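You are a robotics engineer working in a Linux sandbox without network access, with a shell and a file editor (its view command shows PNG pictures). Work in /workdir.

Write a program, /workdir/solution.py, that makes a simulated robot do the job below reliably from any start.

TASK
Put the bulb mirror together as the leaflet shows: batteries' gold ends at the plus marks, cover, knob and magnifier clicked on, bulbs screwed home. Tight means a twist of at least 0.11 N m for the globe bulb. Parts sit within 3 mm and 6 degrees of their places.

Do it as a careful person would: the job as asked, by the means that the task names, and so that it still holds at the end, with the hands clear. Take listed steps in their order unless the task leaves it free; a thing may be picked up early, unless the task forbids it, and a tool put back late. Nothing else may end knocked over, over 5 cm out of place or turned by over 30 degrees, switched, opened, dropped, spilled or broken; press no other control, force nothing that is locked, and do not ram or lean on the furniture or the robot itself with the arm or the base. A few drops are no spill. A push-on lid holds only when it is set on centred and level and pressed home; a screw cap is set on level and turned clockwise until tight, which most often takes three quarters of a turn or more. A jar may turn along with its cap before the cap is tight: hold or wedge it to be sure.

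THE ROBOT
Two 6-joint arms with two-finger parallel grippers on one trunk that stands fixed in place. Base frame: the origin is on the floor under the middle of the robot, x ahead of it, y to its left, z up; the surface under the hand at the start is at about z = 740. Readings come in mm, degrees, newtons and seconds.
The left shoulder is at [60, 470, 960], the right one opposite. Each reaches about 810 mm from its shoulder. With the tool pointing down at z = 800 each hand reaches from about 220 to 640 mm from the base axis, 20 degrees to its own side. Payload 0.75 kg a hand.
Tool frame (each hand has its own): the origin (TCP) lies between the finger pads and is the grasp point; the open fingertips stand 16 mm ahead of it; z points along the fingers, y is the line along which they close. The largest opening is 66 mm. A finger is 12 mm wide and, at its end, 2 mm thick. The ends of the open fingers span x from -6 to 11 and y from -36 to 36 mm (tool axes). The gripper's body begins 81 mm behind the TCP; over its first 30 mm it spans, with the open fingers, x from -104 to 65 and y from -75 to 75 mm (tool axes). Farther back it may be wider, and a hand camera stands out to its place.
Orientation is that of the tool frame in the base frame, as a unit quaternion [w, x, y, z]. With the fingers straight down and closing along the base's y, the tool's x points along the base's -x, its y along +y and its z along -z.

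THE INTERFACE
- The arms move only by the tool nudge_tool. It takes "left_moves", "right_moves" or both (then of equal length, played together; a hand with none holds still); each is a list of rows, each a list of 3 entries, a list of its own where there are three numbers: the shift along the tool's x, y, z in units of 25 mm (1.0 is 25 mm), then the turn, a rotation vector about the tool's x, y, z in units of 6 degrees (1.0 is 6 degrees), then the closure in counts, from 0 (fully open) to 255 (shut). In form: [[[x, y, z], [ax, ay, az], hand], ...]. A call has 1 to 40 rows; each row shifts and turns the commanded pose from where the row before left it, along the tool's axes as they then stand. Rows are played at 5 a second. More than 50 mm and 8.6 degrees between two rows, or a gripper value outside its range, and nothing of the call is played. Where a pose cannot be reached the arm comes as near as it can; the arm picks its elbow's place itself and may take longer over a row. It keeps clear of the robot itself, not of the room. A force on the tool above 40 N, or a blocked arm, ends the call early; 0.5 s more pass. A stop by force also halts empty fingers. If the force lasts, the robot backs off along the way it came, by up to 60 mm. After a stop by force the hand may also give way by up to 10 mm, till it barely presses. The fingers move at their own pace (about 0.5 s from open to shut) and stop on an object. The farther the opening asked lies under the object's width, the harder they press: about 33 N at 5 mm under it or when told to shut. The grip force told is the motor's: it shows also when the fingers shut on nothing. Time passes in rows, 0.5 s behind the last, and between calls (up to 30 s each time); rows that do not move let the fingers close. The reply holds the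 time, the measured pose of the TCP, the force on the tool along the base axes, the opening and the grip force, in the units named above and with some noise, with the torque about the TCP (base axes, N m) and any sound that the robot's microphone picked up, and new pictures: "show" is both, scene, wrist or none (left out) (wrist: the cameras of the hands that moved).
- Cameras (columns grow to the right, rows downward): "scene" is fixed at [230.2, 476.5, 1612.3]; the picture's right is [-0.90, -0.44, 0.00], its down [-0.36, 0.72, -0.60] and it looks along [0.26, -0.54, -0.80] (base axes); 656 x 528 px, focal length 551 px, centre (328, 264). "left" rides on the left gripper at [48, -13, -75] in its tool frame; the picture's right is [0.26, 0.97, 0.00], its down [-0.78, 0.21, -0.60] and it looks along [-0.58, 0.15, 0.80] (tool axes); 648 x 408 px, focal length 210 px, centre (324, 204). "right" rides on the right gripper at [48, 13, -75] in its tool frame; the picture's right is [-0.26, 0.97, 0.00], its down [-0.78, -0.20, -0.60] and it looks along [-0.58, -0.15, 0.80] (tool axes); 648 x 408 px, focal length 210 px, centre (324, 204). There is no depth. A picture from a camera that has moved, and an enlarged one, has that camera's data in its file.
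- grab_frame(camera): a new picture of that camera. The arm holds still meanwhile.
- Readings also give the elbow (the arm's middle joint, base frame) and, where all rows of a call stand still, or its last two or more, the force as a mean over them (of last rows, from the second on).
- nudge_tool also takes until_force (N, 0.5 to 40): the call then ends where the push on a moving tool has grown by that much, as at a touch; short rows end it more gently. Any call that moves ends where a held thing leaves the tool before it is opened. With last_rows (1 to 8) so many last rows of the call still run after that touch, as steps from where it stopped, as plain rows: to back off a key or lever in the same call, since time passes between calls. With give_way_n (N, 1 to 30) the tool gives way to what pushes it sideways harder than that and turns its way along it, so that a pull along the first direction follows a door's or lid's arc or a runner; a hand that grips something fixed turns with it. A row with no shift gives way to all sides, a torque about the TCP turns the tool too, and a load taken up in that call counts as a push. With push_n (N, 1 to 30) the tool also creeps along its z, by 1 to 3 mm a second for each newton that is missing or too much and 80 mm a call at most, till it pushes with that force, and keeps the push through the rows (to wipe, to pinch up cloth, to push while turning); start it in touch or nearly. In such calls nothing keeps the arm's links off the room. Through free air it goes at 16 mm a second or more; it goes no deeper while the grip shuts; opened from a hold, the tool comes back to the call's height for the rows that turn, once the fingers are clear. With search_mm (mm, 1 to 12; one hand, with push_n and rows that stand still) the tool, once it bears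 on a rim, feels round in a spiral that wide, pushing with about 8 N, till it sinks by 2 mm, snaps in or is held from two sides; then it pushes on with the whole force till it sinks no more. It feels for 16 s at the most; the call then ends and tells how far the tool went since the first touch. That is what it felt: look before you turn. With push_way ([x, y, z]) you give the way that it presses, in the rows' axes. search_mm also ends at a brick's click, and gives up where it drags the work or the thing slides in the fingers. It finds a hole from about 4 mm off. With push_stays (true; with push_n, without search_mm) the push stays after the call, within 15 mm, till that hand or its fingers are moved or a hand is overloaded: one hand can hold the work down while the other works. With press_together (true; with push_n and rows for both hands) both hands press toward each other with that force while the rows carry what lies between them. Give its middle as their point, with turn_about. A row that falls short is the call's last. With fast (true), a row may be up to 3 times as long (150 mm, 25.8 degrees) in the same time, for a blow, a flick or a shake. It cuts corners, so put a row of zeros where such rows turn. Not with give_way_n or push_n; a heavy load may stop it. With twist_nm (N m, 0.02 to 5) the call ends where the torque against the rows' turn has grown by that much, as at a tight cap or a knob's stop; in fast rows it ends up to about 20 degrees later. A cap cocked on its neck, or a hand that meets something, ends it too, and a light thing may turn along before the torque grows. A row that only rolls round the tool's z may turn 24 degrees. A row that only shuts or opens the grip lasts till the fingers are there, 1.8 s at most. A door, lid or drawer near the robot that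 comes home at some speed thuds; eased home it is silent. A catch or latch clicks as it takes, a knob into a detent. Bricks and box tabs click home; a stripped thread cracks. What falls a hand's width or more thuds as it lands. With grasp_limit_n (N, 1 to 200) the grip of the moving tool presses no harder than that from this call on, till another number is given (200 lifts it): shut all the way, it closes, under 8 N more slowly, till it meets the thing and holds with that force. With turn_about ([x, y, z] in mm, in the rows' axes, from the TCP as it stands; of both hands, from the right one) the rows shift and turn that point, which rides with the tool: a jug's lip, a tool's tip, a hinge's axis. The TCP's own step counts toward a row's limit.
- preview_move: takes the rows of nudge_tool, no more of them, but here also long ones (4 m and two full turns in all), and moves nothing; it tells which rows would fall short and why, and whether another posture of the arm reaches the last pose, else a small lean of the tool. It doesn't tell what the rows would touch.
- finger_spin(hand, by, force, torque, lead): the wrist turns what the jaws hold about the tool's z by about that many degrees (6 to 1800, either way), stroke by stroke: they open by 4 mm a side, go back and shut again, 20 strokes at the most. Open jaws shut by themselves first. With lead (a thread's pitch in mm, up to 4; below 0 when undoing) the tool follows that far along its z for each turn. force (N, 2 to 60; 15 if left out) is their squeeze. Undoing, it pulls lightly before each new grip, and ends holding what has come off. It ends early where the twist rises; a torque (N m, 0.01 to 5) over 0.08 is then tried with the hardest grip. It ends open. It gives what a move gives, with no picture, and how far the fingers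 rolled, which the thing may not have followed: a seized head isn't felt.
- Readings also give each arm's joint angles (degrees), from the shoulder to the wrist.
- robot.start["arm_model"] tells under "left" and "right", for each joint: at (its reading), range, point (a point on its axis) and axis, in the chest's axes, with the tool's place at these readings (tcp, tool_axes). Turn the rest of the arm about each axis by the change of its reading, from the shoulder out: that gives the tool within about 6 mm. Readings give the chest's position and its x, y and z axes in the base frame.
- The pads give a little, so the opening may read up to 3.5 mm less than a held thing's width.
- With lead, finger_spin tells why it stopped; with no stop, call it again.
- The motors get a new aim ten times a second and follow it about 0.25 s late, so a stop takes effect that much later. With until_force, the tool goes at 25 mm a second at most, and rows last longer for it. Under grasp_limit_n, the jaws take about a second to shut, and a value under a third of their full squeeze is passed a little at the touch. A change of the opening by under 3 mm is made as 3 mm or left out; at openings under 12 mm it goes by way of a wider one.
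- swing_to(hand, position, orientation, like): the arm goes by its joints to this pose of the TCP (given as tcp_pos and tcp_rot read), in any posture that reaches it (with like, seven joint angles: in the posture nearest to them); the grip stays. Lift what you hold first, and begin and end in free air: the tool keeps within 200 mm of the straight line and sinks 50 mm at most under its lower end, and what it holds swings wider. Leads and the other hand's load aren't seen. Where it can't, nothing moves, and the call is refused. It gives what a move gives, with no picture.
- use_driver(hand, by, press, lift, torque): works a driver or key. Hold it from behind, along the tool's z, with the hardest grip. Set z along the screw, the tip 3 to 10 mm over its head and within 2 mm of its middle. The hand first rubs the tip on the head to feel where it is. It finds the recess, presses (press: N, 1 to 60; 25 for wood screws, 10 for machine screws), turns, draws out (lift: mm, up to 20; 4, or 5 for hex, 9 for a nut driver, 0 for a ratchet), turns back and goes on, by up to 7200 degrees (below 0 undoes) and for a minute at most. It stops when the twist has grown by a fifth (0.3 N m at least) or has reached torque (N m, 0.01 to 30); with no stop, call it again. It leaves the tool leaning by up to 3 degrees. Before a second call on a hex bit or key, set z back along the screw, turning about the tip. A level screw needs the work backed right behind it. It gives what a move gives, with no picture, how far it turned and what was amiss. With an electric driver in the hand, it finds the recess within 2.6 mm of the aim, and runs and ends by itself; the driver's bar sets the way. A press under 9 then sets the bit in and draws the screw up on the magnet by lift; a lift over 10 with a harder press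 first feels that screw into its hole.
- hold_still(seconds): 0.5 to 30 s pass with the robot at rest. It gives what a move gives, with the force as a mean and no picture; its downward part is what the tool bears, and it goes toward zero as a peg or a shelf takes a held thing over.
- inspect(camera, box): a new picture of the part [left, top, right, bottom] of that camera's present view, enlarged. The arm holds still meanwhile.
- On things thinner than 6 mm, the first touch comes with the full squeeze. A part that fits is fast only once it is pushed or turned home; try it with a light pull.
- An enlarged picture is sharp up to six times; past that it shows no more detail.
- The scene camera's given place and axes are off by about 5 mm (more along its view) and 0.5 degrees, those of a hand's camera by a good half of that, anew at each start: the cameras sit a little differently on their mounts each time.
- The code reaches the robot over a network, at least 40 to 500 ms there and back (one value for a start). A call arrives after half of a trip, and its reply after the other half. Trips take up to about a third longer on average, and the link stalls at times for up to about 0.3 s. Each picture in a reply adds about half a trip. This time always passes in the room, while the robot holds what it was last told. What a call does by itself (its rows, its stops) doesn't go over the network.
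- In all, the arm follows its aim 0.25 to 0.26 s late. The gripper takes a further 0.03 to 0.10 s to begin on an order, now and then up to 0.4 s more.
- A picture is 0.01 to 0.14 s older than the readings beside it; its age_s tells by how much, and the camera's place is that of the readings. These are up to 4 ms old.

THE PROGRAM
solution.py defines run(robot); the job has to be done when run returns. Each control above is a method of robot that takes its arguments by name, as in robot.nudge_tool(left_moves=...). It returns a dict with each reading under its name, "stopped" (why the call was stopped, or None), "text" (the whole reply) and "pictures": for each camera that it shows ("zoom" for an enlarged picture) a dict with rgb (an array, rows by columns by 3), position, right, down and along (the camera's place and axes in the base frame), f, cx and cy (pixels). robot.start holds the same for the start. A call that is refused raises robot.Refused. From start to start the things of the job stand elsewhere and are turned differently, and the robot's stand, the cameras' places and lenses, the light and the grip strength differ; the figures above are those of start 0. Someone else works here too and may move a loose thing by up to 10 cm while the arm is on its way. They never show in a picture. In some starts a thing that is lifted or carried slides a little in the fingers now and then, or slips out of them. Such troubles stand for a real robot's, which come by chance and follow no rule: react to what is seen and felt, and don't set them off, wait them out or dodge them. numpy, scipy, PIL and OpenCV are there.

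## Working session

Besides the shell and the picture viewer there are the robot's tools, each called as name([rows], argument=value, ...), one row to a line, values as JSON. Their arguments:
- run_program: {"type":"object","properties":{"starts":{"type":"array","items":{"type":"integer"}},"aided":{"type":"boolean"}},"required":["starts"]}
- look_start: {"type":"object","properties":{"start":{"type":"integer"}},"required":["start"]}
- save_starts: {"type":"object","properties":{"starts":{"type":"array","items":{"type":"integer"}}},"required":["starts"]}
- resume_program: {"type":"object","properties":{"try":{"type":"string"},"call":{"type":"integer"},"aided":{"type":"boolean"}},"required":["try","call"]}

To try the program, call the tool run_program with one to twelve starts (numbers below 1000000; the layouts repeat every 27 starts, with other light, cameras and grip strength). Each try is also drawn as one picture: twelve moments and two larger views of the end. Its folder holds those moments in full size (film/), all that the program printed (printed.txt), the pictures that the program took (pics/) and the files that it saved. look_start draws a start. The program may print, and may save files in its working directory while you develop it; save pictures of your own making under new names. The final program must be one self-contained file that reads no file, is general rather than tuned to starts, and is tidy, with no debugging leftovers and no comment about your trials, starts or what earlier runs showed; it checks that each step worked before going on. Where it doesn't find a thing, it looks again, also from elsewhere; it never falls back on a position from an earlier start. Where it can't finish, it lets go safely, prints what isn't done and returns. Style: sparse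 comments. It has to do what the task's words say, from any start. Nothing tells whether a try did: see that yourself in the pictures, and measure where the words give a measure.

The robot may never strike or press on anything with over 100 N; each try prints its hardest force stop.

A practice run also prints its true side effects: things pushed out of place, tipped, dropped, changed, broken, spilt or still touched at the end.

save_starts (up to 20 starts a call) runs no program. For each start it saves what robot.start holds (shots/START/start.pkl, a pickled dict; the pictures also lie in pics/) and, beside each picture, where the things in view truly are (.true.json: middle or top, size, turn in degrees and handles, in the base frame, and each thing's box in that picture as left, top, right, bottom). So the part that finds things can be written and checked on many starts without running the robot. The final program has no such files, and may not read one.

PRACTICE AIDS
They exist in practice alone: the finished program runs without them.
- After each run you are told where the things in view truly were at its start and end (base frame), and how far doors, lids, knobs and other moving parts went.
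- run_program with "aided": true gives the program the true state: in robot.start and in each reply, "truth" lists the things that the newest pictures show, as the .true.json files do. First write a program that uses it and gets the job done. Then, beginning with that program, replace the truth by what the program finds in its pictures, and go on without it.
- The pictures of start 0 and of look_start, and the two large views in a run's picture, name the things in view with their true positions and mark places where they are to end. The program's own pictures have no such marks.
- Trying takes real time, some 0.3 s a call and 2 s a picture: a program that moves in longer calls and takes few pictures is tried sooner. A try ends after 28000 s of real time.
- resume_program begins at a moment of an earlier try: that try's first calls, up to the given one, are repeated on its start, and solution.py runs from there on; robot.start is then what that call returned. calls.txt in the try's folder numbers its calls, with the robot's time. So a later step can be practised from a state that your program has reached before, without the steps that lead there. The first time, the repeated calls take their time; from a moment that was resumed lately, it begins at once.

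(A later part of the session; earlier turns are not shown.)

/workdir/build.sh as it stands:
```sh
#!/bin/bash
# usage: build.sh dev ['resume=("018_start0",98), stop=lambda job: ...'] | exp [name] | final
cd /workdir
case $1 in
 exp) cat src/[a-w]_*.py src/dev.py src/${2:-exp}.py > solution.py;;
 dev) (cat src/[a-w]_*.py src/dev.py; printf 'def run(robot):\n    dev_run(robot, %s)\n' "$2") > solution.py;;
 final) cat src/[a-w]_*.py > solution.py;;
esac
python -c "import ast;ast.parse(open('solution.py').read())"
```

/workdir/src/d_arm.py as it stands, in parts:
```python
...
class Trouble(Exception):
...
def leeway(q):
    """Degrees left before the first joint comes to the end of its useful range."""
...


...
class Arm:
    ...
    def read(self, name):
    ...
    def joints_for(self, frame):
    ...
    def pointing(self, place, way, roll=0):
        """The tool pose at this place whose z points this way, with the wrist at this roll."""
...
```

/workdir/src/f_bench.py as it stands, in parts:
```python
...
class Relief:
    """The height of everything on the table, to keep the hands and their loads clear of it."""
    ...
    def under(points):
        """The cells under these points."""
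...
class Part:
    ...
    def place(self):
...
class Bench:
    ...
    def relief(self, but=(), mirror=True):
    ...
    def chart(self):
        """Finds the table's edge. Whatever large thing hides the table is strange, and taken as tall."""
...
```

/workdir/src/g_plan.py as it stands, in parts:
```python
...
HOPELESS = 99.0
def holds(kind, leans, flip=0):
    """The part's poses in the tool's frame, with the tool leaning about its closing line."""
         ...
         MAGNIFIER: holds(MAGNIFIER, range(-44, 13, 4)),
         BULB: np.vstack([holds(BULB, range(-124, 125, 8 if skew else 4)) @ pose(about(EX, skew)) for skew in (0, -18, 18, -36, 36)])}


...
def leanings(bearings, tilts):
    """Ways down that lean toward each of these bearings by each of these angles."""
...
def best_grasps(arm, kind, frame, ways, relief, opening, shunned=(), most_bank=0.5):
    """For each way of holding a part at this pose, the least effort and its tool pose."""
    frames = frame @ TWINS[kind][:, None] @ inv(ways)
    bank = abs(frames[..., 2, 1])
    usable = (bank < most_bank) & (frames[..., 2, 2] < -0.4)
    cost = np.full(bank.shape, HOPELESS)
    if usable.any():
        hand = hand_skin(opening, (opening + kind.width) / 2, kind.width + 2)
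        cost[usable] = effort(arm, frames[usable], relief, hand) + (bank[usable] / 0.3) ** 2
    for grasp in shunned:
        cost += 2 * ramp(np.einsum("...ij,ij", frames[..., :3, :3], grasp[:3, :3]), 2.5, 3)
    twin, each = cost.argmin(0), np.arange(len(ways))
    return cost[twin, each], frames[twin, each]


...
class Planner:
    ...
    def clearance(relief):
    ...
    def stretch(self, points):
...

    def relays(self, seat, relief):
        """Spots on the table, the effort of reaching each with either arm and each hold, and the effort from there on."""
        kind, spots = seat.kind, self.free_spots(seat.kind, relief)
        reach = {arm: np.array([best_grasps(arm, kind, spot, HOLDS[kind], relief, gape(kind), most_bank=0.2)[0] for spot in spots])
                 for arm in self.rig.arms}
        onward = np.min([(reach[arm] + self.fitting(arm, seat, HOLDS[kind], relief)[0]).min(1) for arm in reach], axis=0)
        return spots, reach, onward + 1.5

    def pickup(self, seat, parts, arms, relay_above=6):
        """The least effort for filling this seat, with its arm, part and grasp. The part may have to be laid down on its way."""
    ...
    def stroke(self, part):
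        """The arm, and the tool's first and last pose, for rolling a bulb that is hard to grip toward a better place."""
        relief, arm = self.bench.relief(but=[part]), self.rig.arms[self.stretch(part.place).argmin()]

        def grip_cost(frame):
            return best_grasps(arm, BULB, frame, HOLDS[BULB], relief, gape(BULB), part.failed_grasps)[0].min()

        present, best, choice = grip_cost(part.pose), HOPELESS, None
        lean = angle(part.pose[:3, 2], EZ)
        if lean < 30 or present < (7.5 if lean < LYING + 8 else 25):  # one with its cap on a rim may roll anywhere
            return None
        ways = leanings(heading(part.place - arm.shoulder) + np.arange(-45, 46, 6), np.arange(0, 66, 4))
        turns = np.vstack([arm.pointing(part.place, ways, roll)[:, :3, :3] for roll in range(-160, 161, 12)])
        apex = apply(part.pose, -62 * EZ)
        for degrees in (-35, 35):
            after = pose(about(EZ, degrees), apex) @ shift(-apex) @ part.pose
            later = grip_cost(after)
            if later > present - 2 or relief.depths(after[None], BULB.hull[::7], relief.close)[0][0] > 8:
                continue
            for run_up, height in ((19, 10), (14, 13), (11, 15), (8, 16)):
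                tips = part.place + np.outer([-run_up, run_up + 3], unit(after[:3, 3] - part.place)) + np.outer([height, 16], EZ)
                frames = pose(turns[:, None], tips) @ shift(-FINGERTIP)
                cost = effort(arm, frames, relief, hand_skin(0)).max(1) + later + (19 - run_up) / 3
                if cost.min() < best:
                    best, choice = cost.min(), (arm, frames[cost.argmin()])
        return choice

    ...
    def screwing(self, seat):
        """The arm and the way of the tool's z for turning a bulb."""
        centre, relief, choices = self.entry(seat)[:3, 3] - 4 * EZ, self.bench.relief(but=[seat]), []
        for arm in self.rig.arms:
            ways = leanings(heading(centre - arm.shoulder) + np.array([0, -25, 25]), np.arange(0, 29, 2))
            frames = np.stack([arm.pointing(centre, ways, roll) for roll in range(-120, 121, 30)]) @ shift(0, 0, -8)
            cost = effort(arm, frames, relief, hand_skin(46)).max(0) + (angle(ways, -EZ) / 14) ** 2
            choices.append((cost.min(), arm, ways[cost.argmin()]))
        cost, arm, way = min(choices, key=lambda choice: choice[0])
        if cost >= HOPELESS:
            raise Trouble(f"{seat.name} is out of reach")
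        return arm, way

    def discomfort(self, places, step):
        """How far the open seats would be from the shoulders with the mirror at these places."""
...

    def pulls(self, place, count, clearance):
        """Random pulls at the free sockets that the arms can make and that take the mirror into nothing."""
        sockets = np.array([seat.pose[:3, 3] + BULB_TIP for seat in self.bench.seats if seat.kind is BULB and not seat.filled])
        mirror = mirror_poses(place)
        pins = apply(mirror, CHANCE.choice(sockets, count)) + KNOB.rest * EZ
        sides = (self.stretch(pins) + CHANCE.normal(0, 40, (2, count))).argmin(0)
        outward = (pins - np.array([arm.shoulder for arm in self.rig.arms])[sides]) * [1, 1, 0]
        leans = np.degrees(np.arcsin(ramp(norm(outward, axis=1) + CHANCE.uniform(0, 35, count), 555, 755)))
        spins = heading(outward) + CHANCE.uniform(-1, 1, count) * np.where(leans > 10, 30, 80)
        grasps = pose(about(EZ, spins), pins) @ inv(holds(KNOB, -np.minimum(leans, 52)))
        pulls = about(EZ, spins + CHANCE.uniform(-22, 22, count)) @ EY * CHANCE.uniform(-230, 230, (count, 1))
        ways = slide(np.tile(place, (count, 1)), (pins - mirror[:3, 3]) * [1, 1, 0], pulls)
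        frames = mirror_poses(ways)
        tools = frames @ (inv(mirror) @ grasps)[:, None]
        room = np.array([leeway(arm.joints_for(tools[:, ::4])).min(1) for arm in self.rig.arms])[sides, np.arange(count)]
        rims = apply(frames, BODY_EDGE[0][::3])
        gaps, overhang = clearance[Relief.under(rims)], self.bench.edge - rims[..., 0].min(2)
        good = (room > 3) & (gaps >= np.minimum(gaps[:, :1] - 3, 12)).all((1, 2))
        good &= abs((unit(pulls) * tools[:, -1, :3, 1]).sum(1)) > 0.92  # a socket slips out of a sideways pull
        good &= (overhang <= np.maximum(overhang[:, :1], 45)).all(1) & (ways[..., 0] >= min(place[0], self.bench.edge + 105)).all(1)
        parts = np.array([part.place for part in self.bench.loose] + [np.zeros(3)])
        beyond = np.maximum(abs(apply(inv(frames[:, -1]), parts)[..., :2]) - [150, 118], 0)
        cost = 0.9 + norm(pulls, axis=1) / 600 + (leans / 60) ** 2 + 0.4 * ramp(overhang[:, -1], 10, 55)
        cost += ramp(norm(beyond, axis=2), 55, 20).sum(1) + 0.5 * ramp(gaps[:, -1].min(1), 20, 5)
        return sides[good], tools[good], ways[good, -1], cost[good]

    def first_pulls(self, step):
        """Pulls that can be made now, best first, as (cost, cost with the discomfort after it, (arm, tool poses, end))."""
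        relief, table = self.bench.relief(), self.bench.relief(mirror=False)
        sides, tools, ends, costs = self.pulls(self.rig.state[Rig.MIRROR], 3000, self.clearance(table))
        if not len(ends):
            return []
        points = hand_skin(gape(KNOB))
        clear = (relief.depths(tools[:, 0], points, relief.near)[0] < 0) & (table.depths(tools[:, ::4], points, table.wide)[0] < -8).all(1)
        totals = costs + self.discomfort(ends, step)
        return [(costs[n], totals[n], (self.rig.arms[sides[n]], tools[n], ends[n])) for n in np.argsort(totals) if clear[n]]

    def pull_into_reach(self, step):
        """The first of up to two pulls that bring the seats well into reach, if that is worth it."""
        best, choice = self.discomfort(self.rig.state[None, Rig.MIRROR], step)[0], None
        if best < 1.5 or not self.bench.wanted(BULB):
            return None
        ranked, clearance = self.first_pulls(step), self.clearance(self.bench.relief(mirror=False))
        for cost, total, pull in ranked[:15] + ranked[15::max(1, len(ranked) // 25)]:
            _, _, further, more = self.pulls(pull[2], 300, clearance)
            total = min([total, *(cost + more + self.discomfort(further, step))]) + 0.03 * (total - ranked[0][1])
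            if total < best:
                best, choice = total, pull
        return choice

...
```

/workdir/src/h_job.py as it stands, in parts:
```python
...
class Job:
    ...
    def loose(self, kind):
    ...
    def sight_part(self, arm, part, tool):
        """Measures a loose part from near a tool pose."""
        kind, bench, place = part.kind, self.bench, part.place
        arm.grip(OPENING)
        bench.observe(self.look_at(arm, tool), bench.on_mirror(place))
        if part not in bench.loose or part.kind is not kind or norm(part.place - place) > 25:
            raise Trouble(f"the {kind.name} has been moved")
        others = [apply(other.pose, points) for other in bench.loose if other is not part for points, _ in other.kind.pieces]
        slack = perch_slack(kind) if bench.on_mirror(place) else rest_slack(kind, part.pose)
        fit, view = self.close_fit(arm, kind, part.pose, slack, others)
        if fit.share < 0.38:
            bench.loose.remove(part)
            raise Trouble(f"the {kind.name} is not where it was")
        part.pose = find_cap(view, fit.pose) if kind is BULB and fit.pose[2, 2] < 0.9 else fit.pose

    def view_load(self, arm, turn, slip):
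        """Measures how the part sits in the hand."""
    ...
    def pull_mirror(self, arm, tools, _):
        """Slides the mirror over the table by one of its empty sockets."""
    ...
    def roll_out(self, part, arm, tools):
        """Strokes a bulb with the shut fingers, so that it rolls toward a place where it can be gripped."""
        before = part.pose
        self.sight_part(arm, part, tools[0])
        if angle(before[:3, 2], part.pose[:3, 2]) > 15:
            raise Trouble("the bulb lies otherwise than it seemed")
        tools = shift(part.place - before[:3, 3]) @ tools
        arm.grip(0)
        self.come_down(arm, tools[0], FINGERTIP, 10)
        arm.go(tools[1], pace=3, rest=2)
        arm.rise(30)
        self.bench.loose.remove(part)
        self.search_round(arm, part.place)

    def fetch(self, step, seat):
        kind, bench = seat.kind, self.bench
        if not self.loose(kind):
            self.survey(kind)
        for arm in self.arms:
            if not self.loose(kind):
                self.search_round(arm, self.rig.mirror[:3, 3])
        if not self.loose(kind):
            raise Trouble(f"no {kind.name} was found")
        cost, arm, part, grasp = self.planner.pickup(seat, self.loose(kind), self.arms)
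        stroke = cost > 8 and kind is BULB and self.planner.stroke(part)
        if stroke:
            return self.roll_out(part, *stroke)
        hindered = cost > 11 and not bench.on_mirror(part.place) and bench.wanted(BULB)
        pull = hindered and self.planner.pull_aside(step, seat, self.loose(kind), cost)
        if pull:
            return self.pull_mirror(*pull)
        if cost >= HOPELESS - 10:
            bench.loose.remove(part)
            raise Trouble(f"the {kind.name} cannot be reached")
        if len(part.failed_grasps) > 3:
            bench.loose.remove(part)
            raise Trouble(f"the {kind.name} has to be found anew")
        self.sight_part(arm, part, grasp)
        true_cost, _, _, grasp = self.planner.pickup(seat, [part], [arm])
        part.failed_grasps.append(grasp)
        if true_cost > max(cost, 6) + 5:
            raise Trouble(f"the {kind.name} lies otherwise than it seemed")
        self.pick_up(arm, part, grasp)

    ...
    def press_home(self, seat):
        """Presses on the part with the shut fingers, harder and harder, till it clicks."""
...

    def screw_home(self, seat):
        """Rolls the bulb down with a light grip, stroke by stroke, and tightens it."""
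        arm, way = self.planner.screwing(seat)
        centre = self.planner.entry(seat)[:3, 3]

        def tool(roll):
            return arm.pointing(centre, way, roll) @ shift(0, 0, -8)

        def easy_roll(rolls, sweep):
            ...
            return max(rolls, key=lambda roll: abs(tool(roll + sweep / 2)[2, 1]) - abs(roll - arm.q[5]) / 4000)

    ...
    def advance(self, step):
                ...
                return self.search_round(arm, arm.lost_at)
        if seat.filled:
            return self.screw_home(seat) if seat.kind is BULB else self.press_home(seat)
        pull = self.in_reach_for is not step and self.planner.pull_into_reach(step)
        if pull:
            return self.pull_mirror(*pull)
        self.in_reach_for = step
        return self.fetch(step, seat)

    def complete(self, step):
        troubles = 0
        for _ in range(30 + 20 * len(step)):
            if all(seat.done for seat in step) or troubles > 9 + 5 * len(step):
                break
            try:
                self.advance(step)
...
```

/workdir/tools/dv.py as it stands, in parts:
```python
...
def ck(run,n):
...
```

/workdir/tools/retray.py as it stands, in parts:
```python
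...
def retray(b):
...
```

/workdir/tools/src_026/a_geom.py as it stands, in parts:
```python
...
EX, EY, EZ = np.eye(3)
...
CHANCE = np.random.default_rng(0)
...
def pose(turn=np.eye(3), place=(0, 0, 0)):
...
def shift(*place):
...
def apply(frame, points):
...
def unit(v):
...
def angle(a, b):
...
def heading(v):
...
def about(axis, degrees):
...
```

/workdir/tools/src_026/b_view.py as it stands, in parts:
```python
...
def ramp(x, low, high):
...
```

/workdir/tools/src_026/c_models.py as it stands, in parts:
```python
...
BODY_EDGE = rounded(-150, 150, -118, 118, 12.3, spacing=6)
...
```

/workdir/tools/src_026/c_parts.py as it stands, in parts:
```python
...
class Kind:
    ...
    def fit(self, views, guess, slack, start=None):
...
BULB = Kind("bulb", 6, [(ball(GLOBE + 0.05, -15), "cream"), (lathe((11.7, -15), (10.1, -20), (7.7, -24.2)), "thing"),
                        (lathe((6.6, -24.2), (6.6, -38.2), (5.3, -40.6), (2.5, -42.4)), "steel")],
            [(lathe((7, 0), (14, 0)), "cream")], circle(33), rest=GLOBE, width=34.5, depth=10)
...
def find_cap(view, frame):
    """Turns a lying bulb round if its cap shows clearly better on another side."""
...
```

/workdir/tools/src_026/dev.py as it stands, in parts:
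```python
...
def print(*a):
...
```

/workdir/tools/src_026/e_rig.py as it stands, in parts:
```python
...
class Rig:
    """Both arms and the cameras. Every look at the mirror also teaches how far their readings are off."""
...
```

View /tmp/a.png

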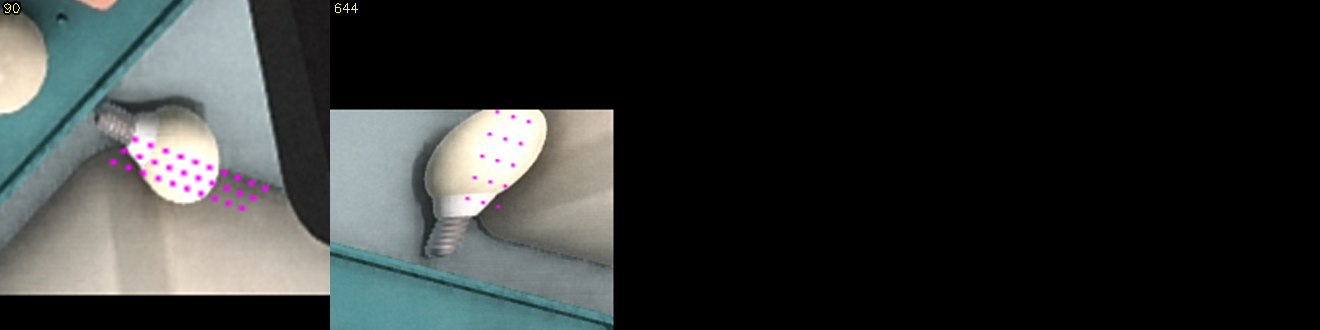

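```bash
cd /workdir && python3 - <<'E'
p='src/g_plan.py'; s=open(p).read()
s=s.replace('''         BULB: np.vstack([holds(BULB, range(-124, 125, 8 if skew else 4)) @ pose(about(EX, skew)) for skew in (0, -18, 18, -36, 36)])}''',
'''         BULB: np.vstack([holds(BULB, range(-124, 125, 8 if skew else 4)) @ pose(about(EX, skew))
                          for skew in (0, -18, 18, -36, 36, -50, 50)])}''')
s=s.replace('''    for grasp in shunned:
''','''    cost += 5 * ramp(abs(ways[:, 1, 2]), 0.62, 0.76)  # a finger comes close to a bulb's neck
    for grasp in shunned:
''')
a=s.index('        room = np.array([leeway(arm.joints_for(tools[:, ::4]))'); b=s.index('    def first_pulls')
s=s[:a]+'''        room = np.array([leeway(arm.joints_for(tools[:, ::4])).min(1) for arm in self.rig.arms])[sides, np.arange(count)]
        rims = apply(frames, BODY_EDGE[0][::3])
        gaps, overhang = clearance[Relief.under(rims)].min(2), self.bench.edge - rims[..., 0].min(2)
        good = (room > 3) & (gaps >= np.clip(gaps[:, :1] - 2, 0, 12)).all(1)
        good &= abs((unit(pulls) * tools[:, -1, :3, 1]).sum(1)) > 0.92  # a socket slips out of a sideways pull
        good &= (overhang <= np.maximum(overhang[:, :1], 45)).all(1) & (ways[..., 0] >= min(place[0], self.bench.edge + 105)).all(1)
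        cost = 0.9 + norm(pulls, axis=1) / 600 + (leans / 60) ** 2 + 0.4 * ramp(overhang[:, -1], 10, 55) + 0.5 * ramp(gaps[:, -1], 20, 5)
        for part in self.bench.loose:
            marks = apply(part.pose, part.kind.hull[::len(part.kind.hull) // 12])
            apart = (abs(apply(inv(frames[good, ::2]), marks)[..., :2]) - [150, 118]).max(-1).min(-1)
            shove = np.minimum(apart[:, 0], 10) - apart.min(1)
            cost[good] += ramp(apart[:, -1], 40, 5) + np.maximum(shove / 10, 0) ** 2
            good[good] = shove < 22
        return sides[good], tools[good], ways[good, -1], cost[good]

'''+s[b:]
s=s.replace('''    def pulls(self, place, count, clearance):
        """Random pulls at the free sockets that the arms can make and that take the mirror into nothing."""''','''    def lane(self):
        """How far each place is from what the mirror must not touch."""
        return self.clearance(self.bench.relief(but=self.bench.loose, mirror=False))

    def pulls(self, place, count, clearance):
        """Random pulls at the free sockets that the arms can make. The mirror brushes nothing but loose parts."""''')
s=s.replace('3000, self.clearance(table))','3000, self.lane())').replace('self.first_pulls(step), self.clearance(self.bench.relief(mirror=False))','self.first_pulls(step), self.lane()')
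s=s.replace('''    def relays(self, seat, relief):''','''    def nearer_arm(self, place):
        return self.rig.arms[self.stretch(place).argmin()]

    def relays(self, seat, relief):''')
s=s.replace('self.rig.arms[self.stretch(part.place).argmin()]','self.nearer_arm(part.place)')
open(p,'w').write(s)
p='src/h_job.py'; s=open(p).read()
s=s.replace('''        if cost >= HOPELESS - 10:
            bench.loose.remove(part)
            raise Trouble(f"the {kind.name} cannot be reached")
        if len(part.failed_grasps) > 3:
            bench.loose.remove(part)
            raise Trouble(f"the {kind.name} has to be found anew")
''','''        if len(part.failed_grasps) > 3 or self.planner.stretch(part.place).min() > 760:
            bench.loose.remove(part)
            raise Trouble(f"the {kind.name} has to be found anew")
        if cost >= HOPELESS - 10:
            arm = self.planner.nearer_arm(part.place)
            way = leanings([heading(part.place - arm.shoulder)], np.array([35]))[0]
            part.failed_grasps.append(arm.pointing(part.place, way, CHANCE.uniform(-30, 30)))
            self.sight_part(arm, part, part.failed_grasps[-1])
            raise Trouble(f"the {kind.name} cannot be gripped as it seemed to lie")
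''')
open(p,'w').write(s)
E
cat tools/plansim.py; cat > /tmp/t.py <<'E'
__name__='x'; exec(open('tools/retray.py').read())
job=ck('030_start20',720); b=job.bench; retray(b)
for hd in (103,118,128,138):
    part=Part(BULB,pose(about(EZ,hd)@about(EY,73),np.array([591.4,385.7,759]))); b.loose=[part]; b.chart()
    seat=[s for s in b.seats if not s.done][0]; t=time.time()
    cost,arm,part,grasp=job.planner.pickup(seat,job.loose(seat.kind),job.arms)
    print(hd,cost,arm.side,angle(grasp[:3,2],-EZ),arm.joints_for(grasp),heading(grasp[:3,1]), job.planner.stroke(part),time.time()-t)
for rep in range(3):
    job=ck('030_start17',34); b=job.bench; retray(b); t=time.time()
    for step in (b.steps[0],b.steps[4]):
        for _ in range(8):
            pull=job.planner.pull_into_reach(step)
            if not pull: break
            job.rig.state[Rig.MIRROR]=pull[2]; print(pull[0].side[0],pull[2].round(),end=' ')
        print('|',job.planner.discomfort(job.rig.state[None,Rig.MIRROR],step),round(time.time()-t))
        for st in b.steps[:4]:
            for s in st: s.done=s.filled=True
        b.loose=job.loose(BULB)
E
python3 /tmp/t.py
```

```text
exec(open('/workdir/tools/dv.py').read())
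B=pickle.load(open('/workdir/tools/benches.pkl','rb'))
KN={k.name:k for k in KINDS}
def bench_of(k):
    e=B[k]; rig=Rig(FakeR(k)); rig.state[:]=e['state']; b=Bench(rig)
    b.loose=[Part(KN[n],T,bl) for n,T,bl in e['loose']]; b.trays=e['trays']; b.edge=e['edge']; m=cv2.morphologyEx((e['strange']>800).astype('u1'),cv2.MORPH_OPEN,disc(20)); b.strange=cv2.dilate(e['strange']*m,disc(5)); return b
def tilt(T): return angle(T[:3,2],-EZ)
if __name__=='__main__':
  for k in map(int,sys.argv[1:]):
    b=bench_of(k); rig=b.rig; P=Planner(b); t0=time.time(); out=[f'start {k} edge {b.edge:.0f} M {rig.state[42:].round()}']
    try:
      for step in b.steps:
        for _ in range(4):
            c=P.pull_into_reach(step)
            if not c: break
            rig.state[42:]=c[2]; out.append(f'PULL {c[0].side[0]} t{tilt(c[1][0]):.0f} -> {c[2].round()} d={P.discomfort(c[2][None],step)[0]:.1f}')
        for seat in sorted(step,key=lambda s:-P.stretch(P.entry(s)[:3,3]).min()):
            for _ in range(9):
                parts=[p for p in b.loose if p.kind is seat.kind]
                tot,arm,part,G=P.pickup(seat,parts,rig.arms)
                c=tot>8 and seat.kind is BULB and P.stroke(part)
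                if c: out.append(f'STROKE {tot:.0f} {part.place.round()}->{(c[1][1]-c[1][0])[:3,3].round()} t{tilt(c[1][0]):.0f} e{effort(c[0],c[1],b.relief(but=[part]),hand_skin(0)).round(1)}'); part.pose=shift((c[1][1]-c[1][0])[:3,3]*[.5,.5,0])@part.pose; continue
                if tot>11:
                    c=P.pull_aside(step,seat,parts,tot)
                    if c: rig.state[42:]=c[2]; out.append(f'ASIDE {tot:.0f} {c[0].side[0]} -> {c[2].round()}'); continue
                if tot>=HOPELESS: raise Trouble(f'no way {seat.name} {[p.place.round() for p in parts]}')
                cp=effort(arm,G[None],b.relief(but=[part]),hand_skin(gape(part.kind)))[0]
                b.loose.remove(part); arm.load=Part(part.kind,inv(G)@part.pose)
                c,F=P.fitting(arm,seat,arm.load.pose[None],b.relief())
                if c[0]>5:
                    c2,F2=P.laying(arm,seat)
                    if c2<c[0]:
                        b.loose.append(Part(part.kind,F2@arm.load.pose)); arm.load=None; out.append(f'[relay {part.kind.name} {arm.side[0]} {cp:.1f}/{c2:.1f} {part.place[:2].round()}->{F2[:2,3].round()}]'); continue
                s=f'{seat.kind.name[:2]}{arm.side[0].upper()} {cp:.0f}/{c[0]:.0f} t{tilt(F[0]):.0f}'
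                arm.load=None; seat.filled=True
                if seat.kind is BULB:
                    a,w=P.screwing(seat); s+=f' s{a.side[0]}{angle(w,-EZ):.0f}'
                seat.done=True; out.append(s); break
            else: raise Trouble('loop')
    except Trouble as e: out.append('TROUBLE '+str(e))
    print(' | '.join(out),f'{time.time()-t0:.0f}s',flush=True)
103 20.589712913030098 left 25.682126559538464 [ -7.23  50.47  96.18 -19.26  21.35 163.6 ] -63.40627102274949 None 1.508852243423462
118 20.603504126714007 left 26.232692024756872 [ -4.98  51.8   99.27 -27.3   26.63   3.57] 104.40627102274955 (<x.Arm object at 0x7f6ee4381160>, array([[[ -0.38,   0.86,   0.35, 592.21],
        [  0.92,   0.32,   0.2 , 385.33],
        [  0.06,   0.4 ,  -0.91, 790.08],
        [  0.  ,   0.  ,   0.  ,   1.  ]],

       [[ -0.38,   0.86,   0.35, 578.9 ],
        [  0.92,   0.32,   0.2 , 371.78],
        [  0.06,   0.4 ,  -0.91, 790.08],
        [  0.  ,   0.  ,   0.  ,   1.  ]]])) 2.552934169769287
128 18.86988936056232 left 25.33761673552042 [ -7.05  50.97  97.9  -17.27  22.82  -9.91] 108.25347483767679 (<x.Arm object at 0x7f6ee4381160>, array([[[ -0.46,   0.76,   0.46, 591.29],
        [  0.88,   0.47,   0.1 , 390.59],
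        [ -0.14,   0.45,  -0.88, 789.15],
        [  0.  ,   0.  ,   0.  ,   1.  ]],

       [[ -0.46,   0.76,   0.46, 577.13],
        [  0.88,   0.47,   0.1 , 369.99],
        [ -0.14,   0.45,  -0.88, 790.15],
        [  0.  ,   0.  ,   0.  ,   1.  ]]])) 2.4319376945495605
138 16.752207322422574 left 36.20244017938928 [ -3.77  50.27  90.87 -63.04  16.91  31.62] 110.19159809745462 (<x.Arm object at 0x7f6ee4381160>, array([[[ -0.71,   0.54,   0.45, 590.57],
        [  0.66,   0.74,   0.14, 391.38],
        [ -0.25,   0.4 ,  -0.88, 789.47],
        [  0.  ,   0.  ,   0.  ,   1.  ]],

       [[ -0.71,   0.54,   0.45, 580.2 ],
        [  0.66,   0.74,   0.14, 368.63],
        [ -0.25,   0.4 ,  -0.88, 790.47],
        [  0.  ,   0.  ,   0.  ,   1.  ]]])) 2.4192936420440674
l [ 580. -121.  -83.] r [ 518. -130. -106.] r [460. -63. -87.] r [455. -58. -90.] | [4.13] 7
| [1.3] 7
r [ 536. -102. -114.] r [473. -97. -88.] r [457. -58. -91.] | [4.12] 6
| [1.45] 6
r [ 539. -113. -111.] r [ 493. -107.  -92.] r [456. -58. -94.] | [3.49] 6
| [1.75] 7
```

```bash
cd /workdir && python3 - <<'E'
p='src/h_job.py'; s=open(p).read()
s=s.replace('''        self.sight_part(arm, part, grasp)
        true_cost, _, _, grasp = self.planner.pickup(seat, [part], [arm])
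        part.failed_grasps.append(grasp)
        if true_cost > max(cost, 6) + 5:
''','''        turned = self.sight_part(arm, part, grasp)
        true_cost, _, _, grasp = self.planner.pickup(seat, [part], [arm])
        part.failed_grasps.append(grasp)
        if true_cost > (8 if turned else max(cost, 6) + 5):
''')
s=s.replace('''        """Measures a loose part from near a tool pose."""
        kind, bench, place = part.kind, self.bench, part.place
''','''        """Measures a loose part from near a tool pose. Tells whether it points another way than it seemed to."""
        kind, bench, place, axis = part.kind, self.bench, part.place, part.pose[:3, 2]
''')
s=s.replace('''        part.pose = find_cap(view, fit.pose) if kind is BULB and fit.pose[2, 2] < 0.9 else fit.pose
''','''        part.pose = find_cap(view, fit.pose) if kind is BULB and fit.pose[2, 2] < 0.9 else fit.pose
        return angle(axis, part.pose[:3, 2]) > 15
''')
s=s.replace('''        before = part.pose
        self.sight_part(arm, part, tools[0])
        if angle(before[:3, 2], part.pose[:3, 2]) > 15:
            raise Trouble("the bulb lies otherwise than it seemed")
        tools = shift(part.place - before[:3, 3]) @ tools
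''','''        before = part.place
        if self.sight_part(arm, part, tools[0]):
            raise Trouble("the bulb lies otherwise than it seemed")
        tools = shift(part.place - before) @ tools
''')
s=s.replace('''        if seat.filled:
            return self.screw_home(seat) if seat.kind is BULB else self.press_home(seat)
        pull = self.in_reach_for is not step and self.planner.pull_into_reach(step)
        if pull:
            return self.pull_mirror(*pull)
        self.in_reach_for = step
        return self.fetch(step, seat)
''','''        pull = self.in_reach_for is not step and self.planner.pull_into_reach(step)
        if pull:
            return self.pull_mirror(*pull)
        screwing = seat.kind is BULB and self.planner.screwing(seat)
        if screwing is None:
            self.in_reach_for = None
            raise Trouble(f"{seat.name} is out of reach")
        self.in_reach_for = step
        if not seat.filled:
            return self.fetch(step, seat)
        return self.screw_home(seat, *screwing) if screwing else self.press_home(seat)
''')
s=s.replace('''    def screw_home(self, seat):
        """Rolls the bulb down with a light grip, stroke by stroke, and tightens it."""
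        arm, way = self.planner.screwing(seat)
''','''    def screw_home(self, seat, arm, way):
        """Rolls the bulb down with a light grip, stroke by stroke, and tightens it."""
''')
open(p,'w').write(s)
p='src/g_plan.py'; s=open(p).read()
s=s.replace('''        if cost >= HOPELESS:
            raise Trouble(f"{seat.name} is out of reach")
        return arm, way
''','''        return (arm, way) if cost < HOPELESS else None
''').replace('"""The arm and the way of the tool\'s z for turning a bulb."""','"""The arm and the way of the tool\'s z for turning a bulb, or None."""')
open(p,'w').write(s)
E
grep -l "mirror is not where" runs/0[23]*/log.txt; for s in 21 22 23 31 25; do echo == $s; grep -B7 "PRINT" runs/030_start$s/log.txt | grep -v "loose\| mirror \|put together\|rolled\|text: nudge_tool stopped\|^--" | cut -c1-140 | head -${N:-26}; done
```

```text
runs/020_start11/log.txt
runs/020_start12/log.txt
runs/020_start2/log.txt
runs/020_start3/log.txt
runs/020_start4/log.txt
runs/020_start5/log.txt
runs/020_start7/log.txt
runs/020_start8/log.txt
runs/020_start9/log.txt
== 21
[302 563] cap score 1.86 change [0.1 0. 0.1] true-est [-3.3 1.4 -1.3] tilt 0/0
[307 570] settle x4 z 787.0 elbow 106 tilt 39 off [0.8 -1.1 0.6] F [-0.3 2.7 1. ] w 36.2
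[312 576] settle x4 z 787.0 elbow 105 tilt 39 off [-0. 1.2 -0.5] F [-1.7 5.4 0.7] w 36.2
[317 583] settle x4 z 787.0 elbow 105 tilt 39 off [0.3 1.5 -1.5] F [-1.5 4.2 1.5] w 36.2
[320 586] lower x3 z 775.0 elbow 106 tilt 39 off [1.1 -3.4 6.8] F [-1.7 1.9 9.4] w 36.2
[321 587] bear2 from 6.8 off [0.2 -0.4 4.8] F [3. -2.3 2. ] w 36.2
[322 588] bear4 from 4.8 off [0.3 0.1 4. ] F [2.4 -3. 2.3] w 36.2
[323 590] PRINT left bulb 1 did not enter; trying again
[651 1182] cap score 1.42 change [0.1 -0.3 0.1] true-est [-2.8 -1. -0.1] tilt 1/1
[656 1189] settle x4 z 787.0 elbow 102 tilt 34 off [0.8 1.4 1.5] F [1. 0.3 1.3] w 35.0
[661 1195] settle x4 z 787.0 elbow 102 tilt 34 off [1.1 0.2 1.9] F [0. 0.1 2.2] w 35.0
[666 1202] settle x4 z 787.0 elbow 102 tilt 34 off [0.6 -1.4 0. ] F [-4.5 -2.1 0.2] w 35.0
[668 1204] lower x2 z 775.0 elbow 102 tilt 34 off [1.9 1.7 9.2] F [-2.3 -2.3 7.9] w 35.0
[669 1205] bear2 from 9.2 off [-1.7 0.6 7.5] F [-1.4 -0.2 3.2] w 35.0
[670 1206] bear4 from 7.5 off [-1.9 1.7 6.3] F [0.3 1.4 4.6] w 35.0
[671 1207] PRINT right bulb 2 did not enter; trying again
[743 1343] INSERT left right bulb 3
[743 1343] LAY_DOWN left 
[747 1356] lower x3 z 768.8 elbow 124 tilt 35 off [-0.5 0.5 0.1] F [-2.8 4.9 0.9] w 36.2
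[749 1359] FETCH right bulb 3
[749 1359] pickup right bulb 3 cost 1.6 right [366.4 32.5 758.9] tilt 43 q [73. 69. 126. -51. 59. -69.]
[752 1372] text: nudge_tool right hand out of reach, approached as far as the arm can: row 30 (row 30: the arm would meet the robot's body; 
[752 1372] PRINT the bulb has been moved; trying again
[816 1486] fit bulb share 0.94 hits 112 change [0. 0. 0. 0.3 0.2 -0. ] true-est [-2.2 0.3 0.4] tilt 1/0
[825 1498] fit bulb share 0.98 hits 112 change [-0.1 0.1 0.1 -0.2 -0.2 -4.4] true-est [-2.5 0.5 0.4] tilt 1/0
== 22
[295 493] fit bulb held share 0.61 hits 85 change [0. -0.7 1.3 0.9 -0.1 -0.3] true-est [-1.2 -1.4 0.2] tilt 1/0
[295 493] cap score 1.56 change [-0. -0.7 0. ] true-est [-0.7 -1.9 0.2] tilt 1/1
[300 499] settle x4 z 787.0 elbow 105 tilt 34 off [0.2 -0. 1.3] F [1. 0.1 0.8] w 35.1
[302 501] lower x2 z 775.0 elbow 105 tilt 34 off [1.3 -1.2 8.5] F [-0.2 0.8 6.4] w 35.1
[303 502] bear2 from 8.5 off [1.7 -1.3 8.3] F [1.1 -1.1 11. ] w 35.1
[304 503] bear4 from 8.3 off [1.8 -1.3 8.3] F [1.3 -0.7 11.3] w 35.1
[305 505] PRINT left bulb 1 did not enter; trying again
[793 1313] fit bulb share 0.91 hits 95 change [0.1 -0. -0.1 -0.1 0.2 -0. ] true-est [-0.5 -0.5 0.4] tilt 0/0
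[802 1324] fit bulb share 1.00 hits 106 change [-0. -0.2 0.1 0. 0.1 -4.5] true-est [-1.1 -0.3 0.5] tilt 0/0
== 23
[123 244] bear21 from 4.5 off [0.1 0.5 4.5] F [1.3 -3.4 30. ] w 0.0
[124 245] bear25 from 4.5 off [0.1 0.5 4.5] F [0.7 -0.5 26.7] w 0.0
[125 246] bear29 from 4.5 off [0.1 0.5 4.5] F [0. -1.9 31.6] w 0.0
[126 247] bear33 from 4.5 off [0.2 0.6 4.8] F [0.3 0. -0.4] w 0.0
[131 252] fit battery share 0.86 hits 103 change [-0. -8.7 -0.5 -2.5 0.4 7.9] true-est [-2.7 6.9 -6.9] tilt 17/9
[131 252] PRINT battery 2 does not sit right; trying again
[348 518] fit bulb held share 0.61 hits 87 change [0.7 0.3 0. 1.2 0.4 0.4] true-est [-5.1 11. 0.1] tilt 1/1
[348 518] cap score 1.50 change [0.5 -0.1 -0.7] true-est [-4.1 11.1 0.7] tilt 1/1
[353 524] settle x4 z 787.0 elbow 105 tilt 34 off [0.1 -0.4 0.2] F [-0.5 -0.4 1.9] w 35.1
[356 526] lower x3 z 775.0 elbow 105 tilt 34 off [1.3 -0.6 6.6] F [-3. 2.7 8.1] w 35.2
[357 527] bear2 from 6.6 off [-0.3 -0. 4.9] F [2.6 -3.2 2.4] w 35.1
[358 528] bear4 from 4.9 off [-0.5 0.2 4.6] F [3. -2.8 3.2] w 35.1
[359 529] PRINT left bulb 1 did not enter; trying again
[826 1213] fit bulb share 0.97 hits 118 change [0. -0. 0.1 0.2 -2.1 0.2] true-est [1.3 7.3 -1.2] tilt 1/0
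[835 1226] fit bulb share 1.00 hits 115 change [-0. -0.2 -0.2 0.5 -3.9 -5.8] true-est [0.6 6.9 -0.2] tilt 1/0
== 31
[320 543] fit bulb held share 0.71 hits 94 change [0.8 -1.1 0.2 -0.1 0.3 0. ] true-est [5.2 2.4 -0.7] tilt 0/1
[320 543] cap score 1.63 change [-0.2 0.6 -0. ] true-est [5.6 2.6 -0.7] tilt 0/1
[325 548] settle x4 z 787.0 elbow 78 tilt 27 off [-0.1 0.2 0.6] F [-2.3 -2.1 1.3] w 35.9
[327 550] lower x2 z 775.0 elbow 78 tilt 27 off [1.1 1. 7.2] F [-4.1 -2.1 8.8] w 35.9
[328 551] bear2 from 7.2 off [1.2 0.9 7. ] F [-2.5 -1.8 9. ] w 35.9
[329 552] bear4 from 7.0 off [0.5 -0.2 6. ] F [-1.1 -1.6 6.5] w 35.9
[330 553] PRINT left bulb 3 did not enter; trying again
[724 1195] fit bulb share 0.99 hits 114 change [0.3 0.3 0.1 -0. 0.4 -4.5] true-est [5. 1.9 0.5] tilt 0/0
[724 1195] FETCH right bulb 1
[724 1195] pickup right bulb 1 cost 5.9 left [664.3 280.7 758.5] tilt 34 q [-26. 70. 134. 38. 47. -56.]
[728 1207] fit bulb share 0.62 hits 109 change [-12.3 3.4 -0. 1.2 1.2 0. ] true-est [1.4 3. 1.2] tilt 92/91
[728 1207] pickup right bulb 1 cost 12.5 left [666.2 280.4 757.6] tilt 17 q [-16. 72. 143. -4. 54. -163.]
[728 1207] PRINT the bulb lies otherwise than it seemed; trying again
[728 1207] FETCH right bulb 1
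[728 1207] pickup right bulb 1 cost 12.7 left [666.2 280.4 757.6] tilt 17 q [-18. 73. 145. 4. 54. -6.]
[731 1225] fit bulb share 0.66 hits 120 change [0.4 0.1 -0. 0.6 0.3 0. ] true-est [1.5 3.2 3.5] tilt 92/75
[731 1225] pickup right bulb 1 cost 10.0 left [664.7 279.6 758.6] tilt 16 q [-19. 72. 144. 5. 55. -110.]
[738 1238] settle x4 z 771.6 elbow 143 tilt 16 off [-0.5 0.9 -2.1] F [6.8 -2.2 -2.5] w 51.0
[741 1246] PRINT the left hand missed its grip; trying again
[828 1400] fit bulb share 0.50 hits 55 change [0. -0. -0. 0.2 0.3 -0.9] true-est [5.4 1.9 1.2] tilt 0/0
[837 1412] fit bulb share 0.77 hits 89 change [-0.4 -0.1 0.1 -0. 0.3 -4.8] true-est [5.2 1.9 0.8] tilt 0/0
== 25
[83 220] text: nudge_tool heard: snap
[83 220] bear13s from 2.5 off [-0.9 1.6 -1.1] F [-0.6 -7.1 11.3] w 12.9
[86 225] PRESS_HOME battery 1
[89 229] fit battery share 0.91 hits 117 change [-0. 0.3 -0.3 0.1 -0.1 2.2] true-est [-2.9 -0.3 -2.2] tilt 2/0
[89 229] FETCH battery 2
[89 229] pickup battery 2 cost 100.3 right [499.3 406.6 747. ] tilt 30 q [58. 91. 178. 27. 78. -71.]
[89 229] PRINT the battery cannot be reached; trying again
[102 290] pickup battery 2 cost 3.5 left [506.5 420.1 746.8] tilt 0 q [-6. 49. 96. -2. 49. 52.]
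[104 296] PRINT the battery has been moved; trying again
[731 1422] fit bulb share 0.94 hits 97 change [-0.1 0. 0. 0. 0.2 0. ] true-est [-2.2 -0.8 0.3] tilt 0/0
[740 1436] fit bulb share 1.00 hits 106 change [-0.1 -0.1 -0.2 -0.1 -0. -4.6] true-est [-2.1 -0.6 0.6] tilt 0/0
```

```bash
cd /workdir && wc -l src/*.py && ./build.sh dev '' && python3 -c "import ast;ast.parse(open('solution.py').read());print('ok')"
```

```text
    85 src/a_geom.py
   284 src/b_view.py
   139 src/c_models.py
   192 src/c_parts.py
   256 src/d_arm.py
   131 src/dev.py
   162 src/e_rig.py
    28 src/exp.py
   200 src/f_bench.py
   301 src/g_plan.py
   485 src/h_job.py
     1 src/state0.py
  2264 total
ok
```

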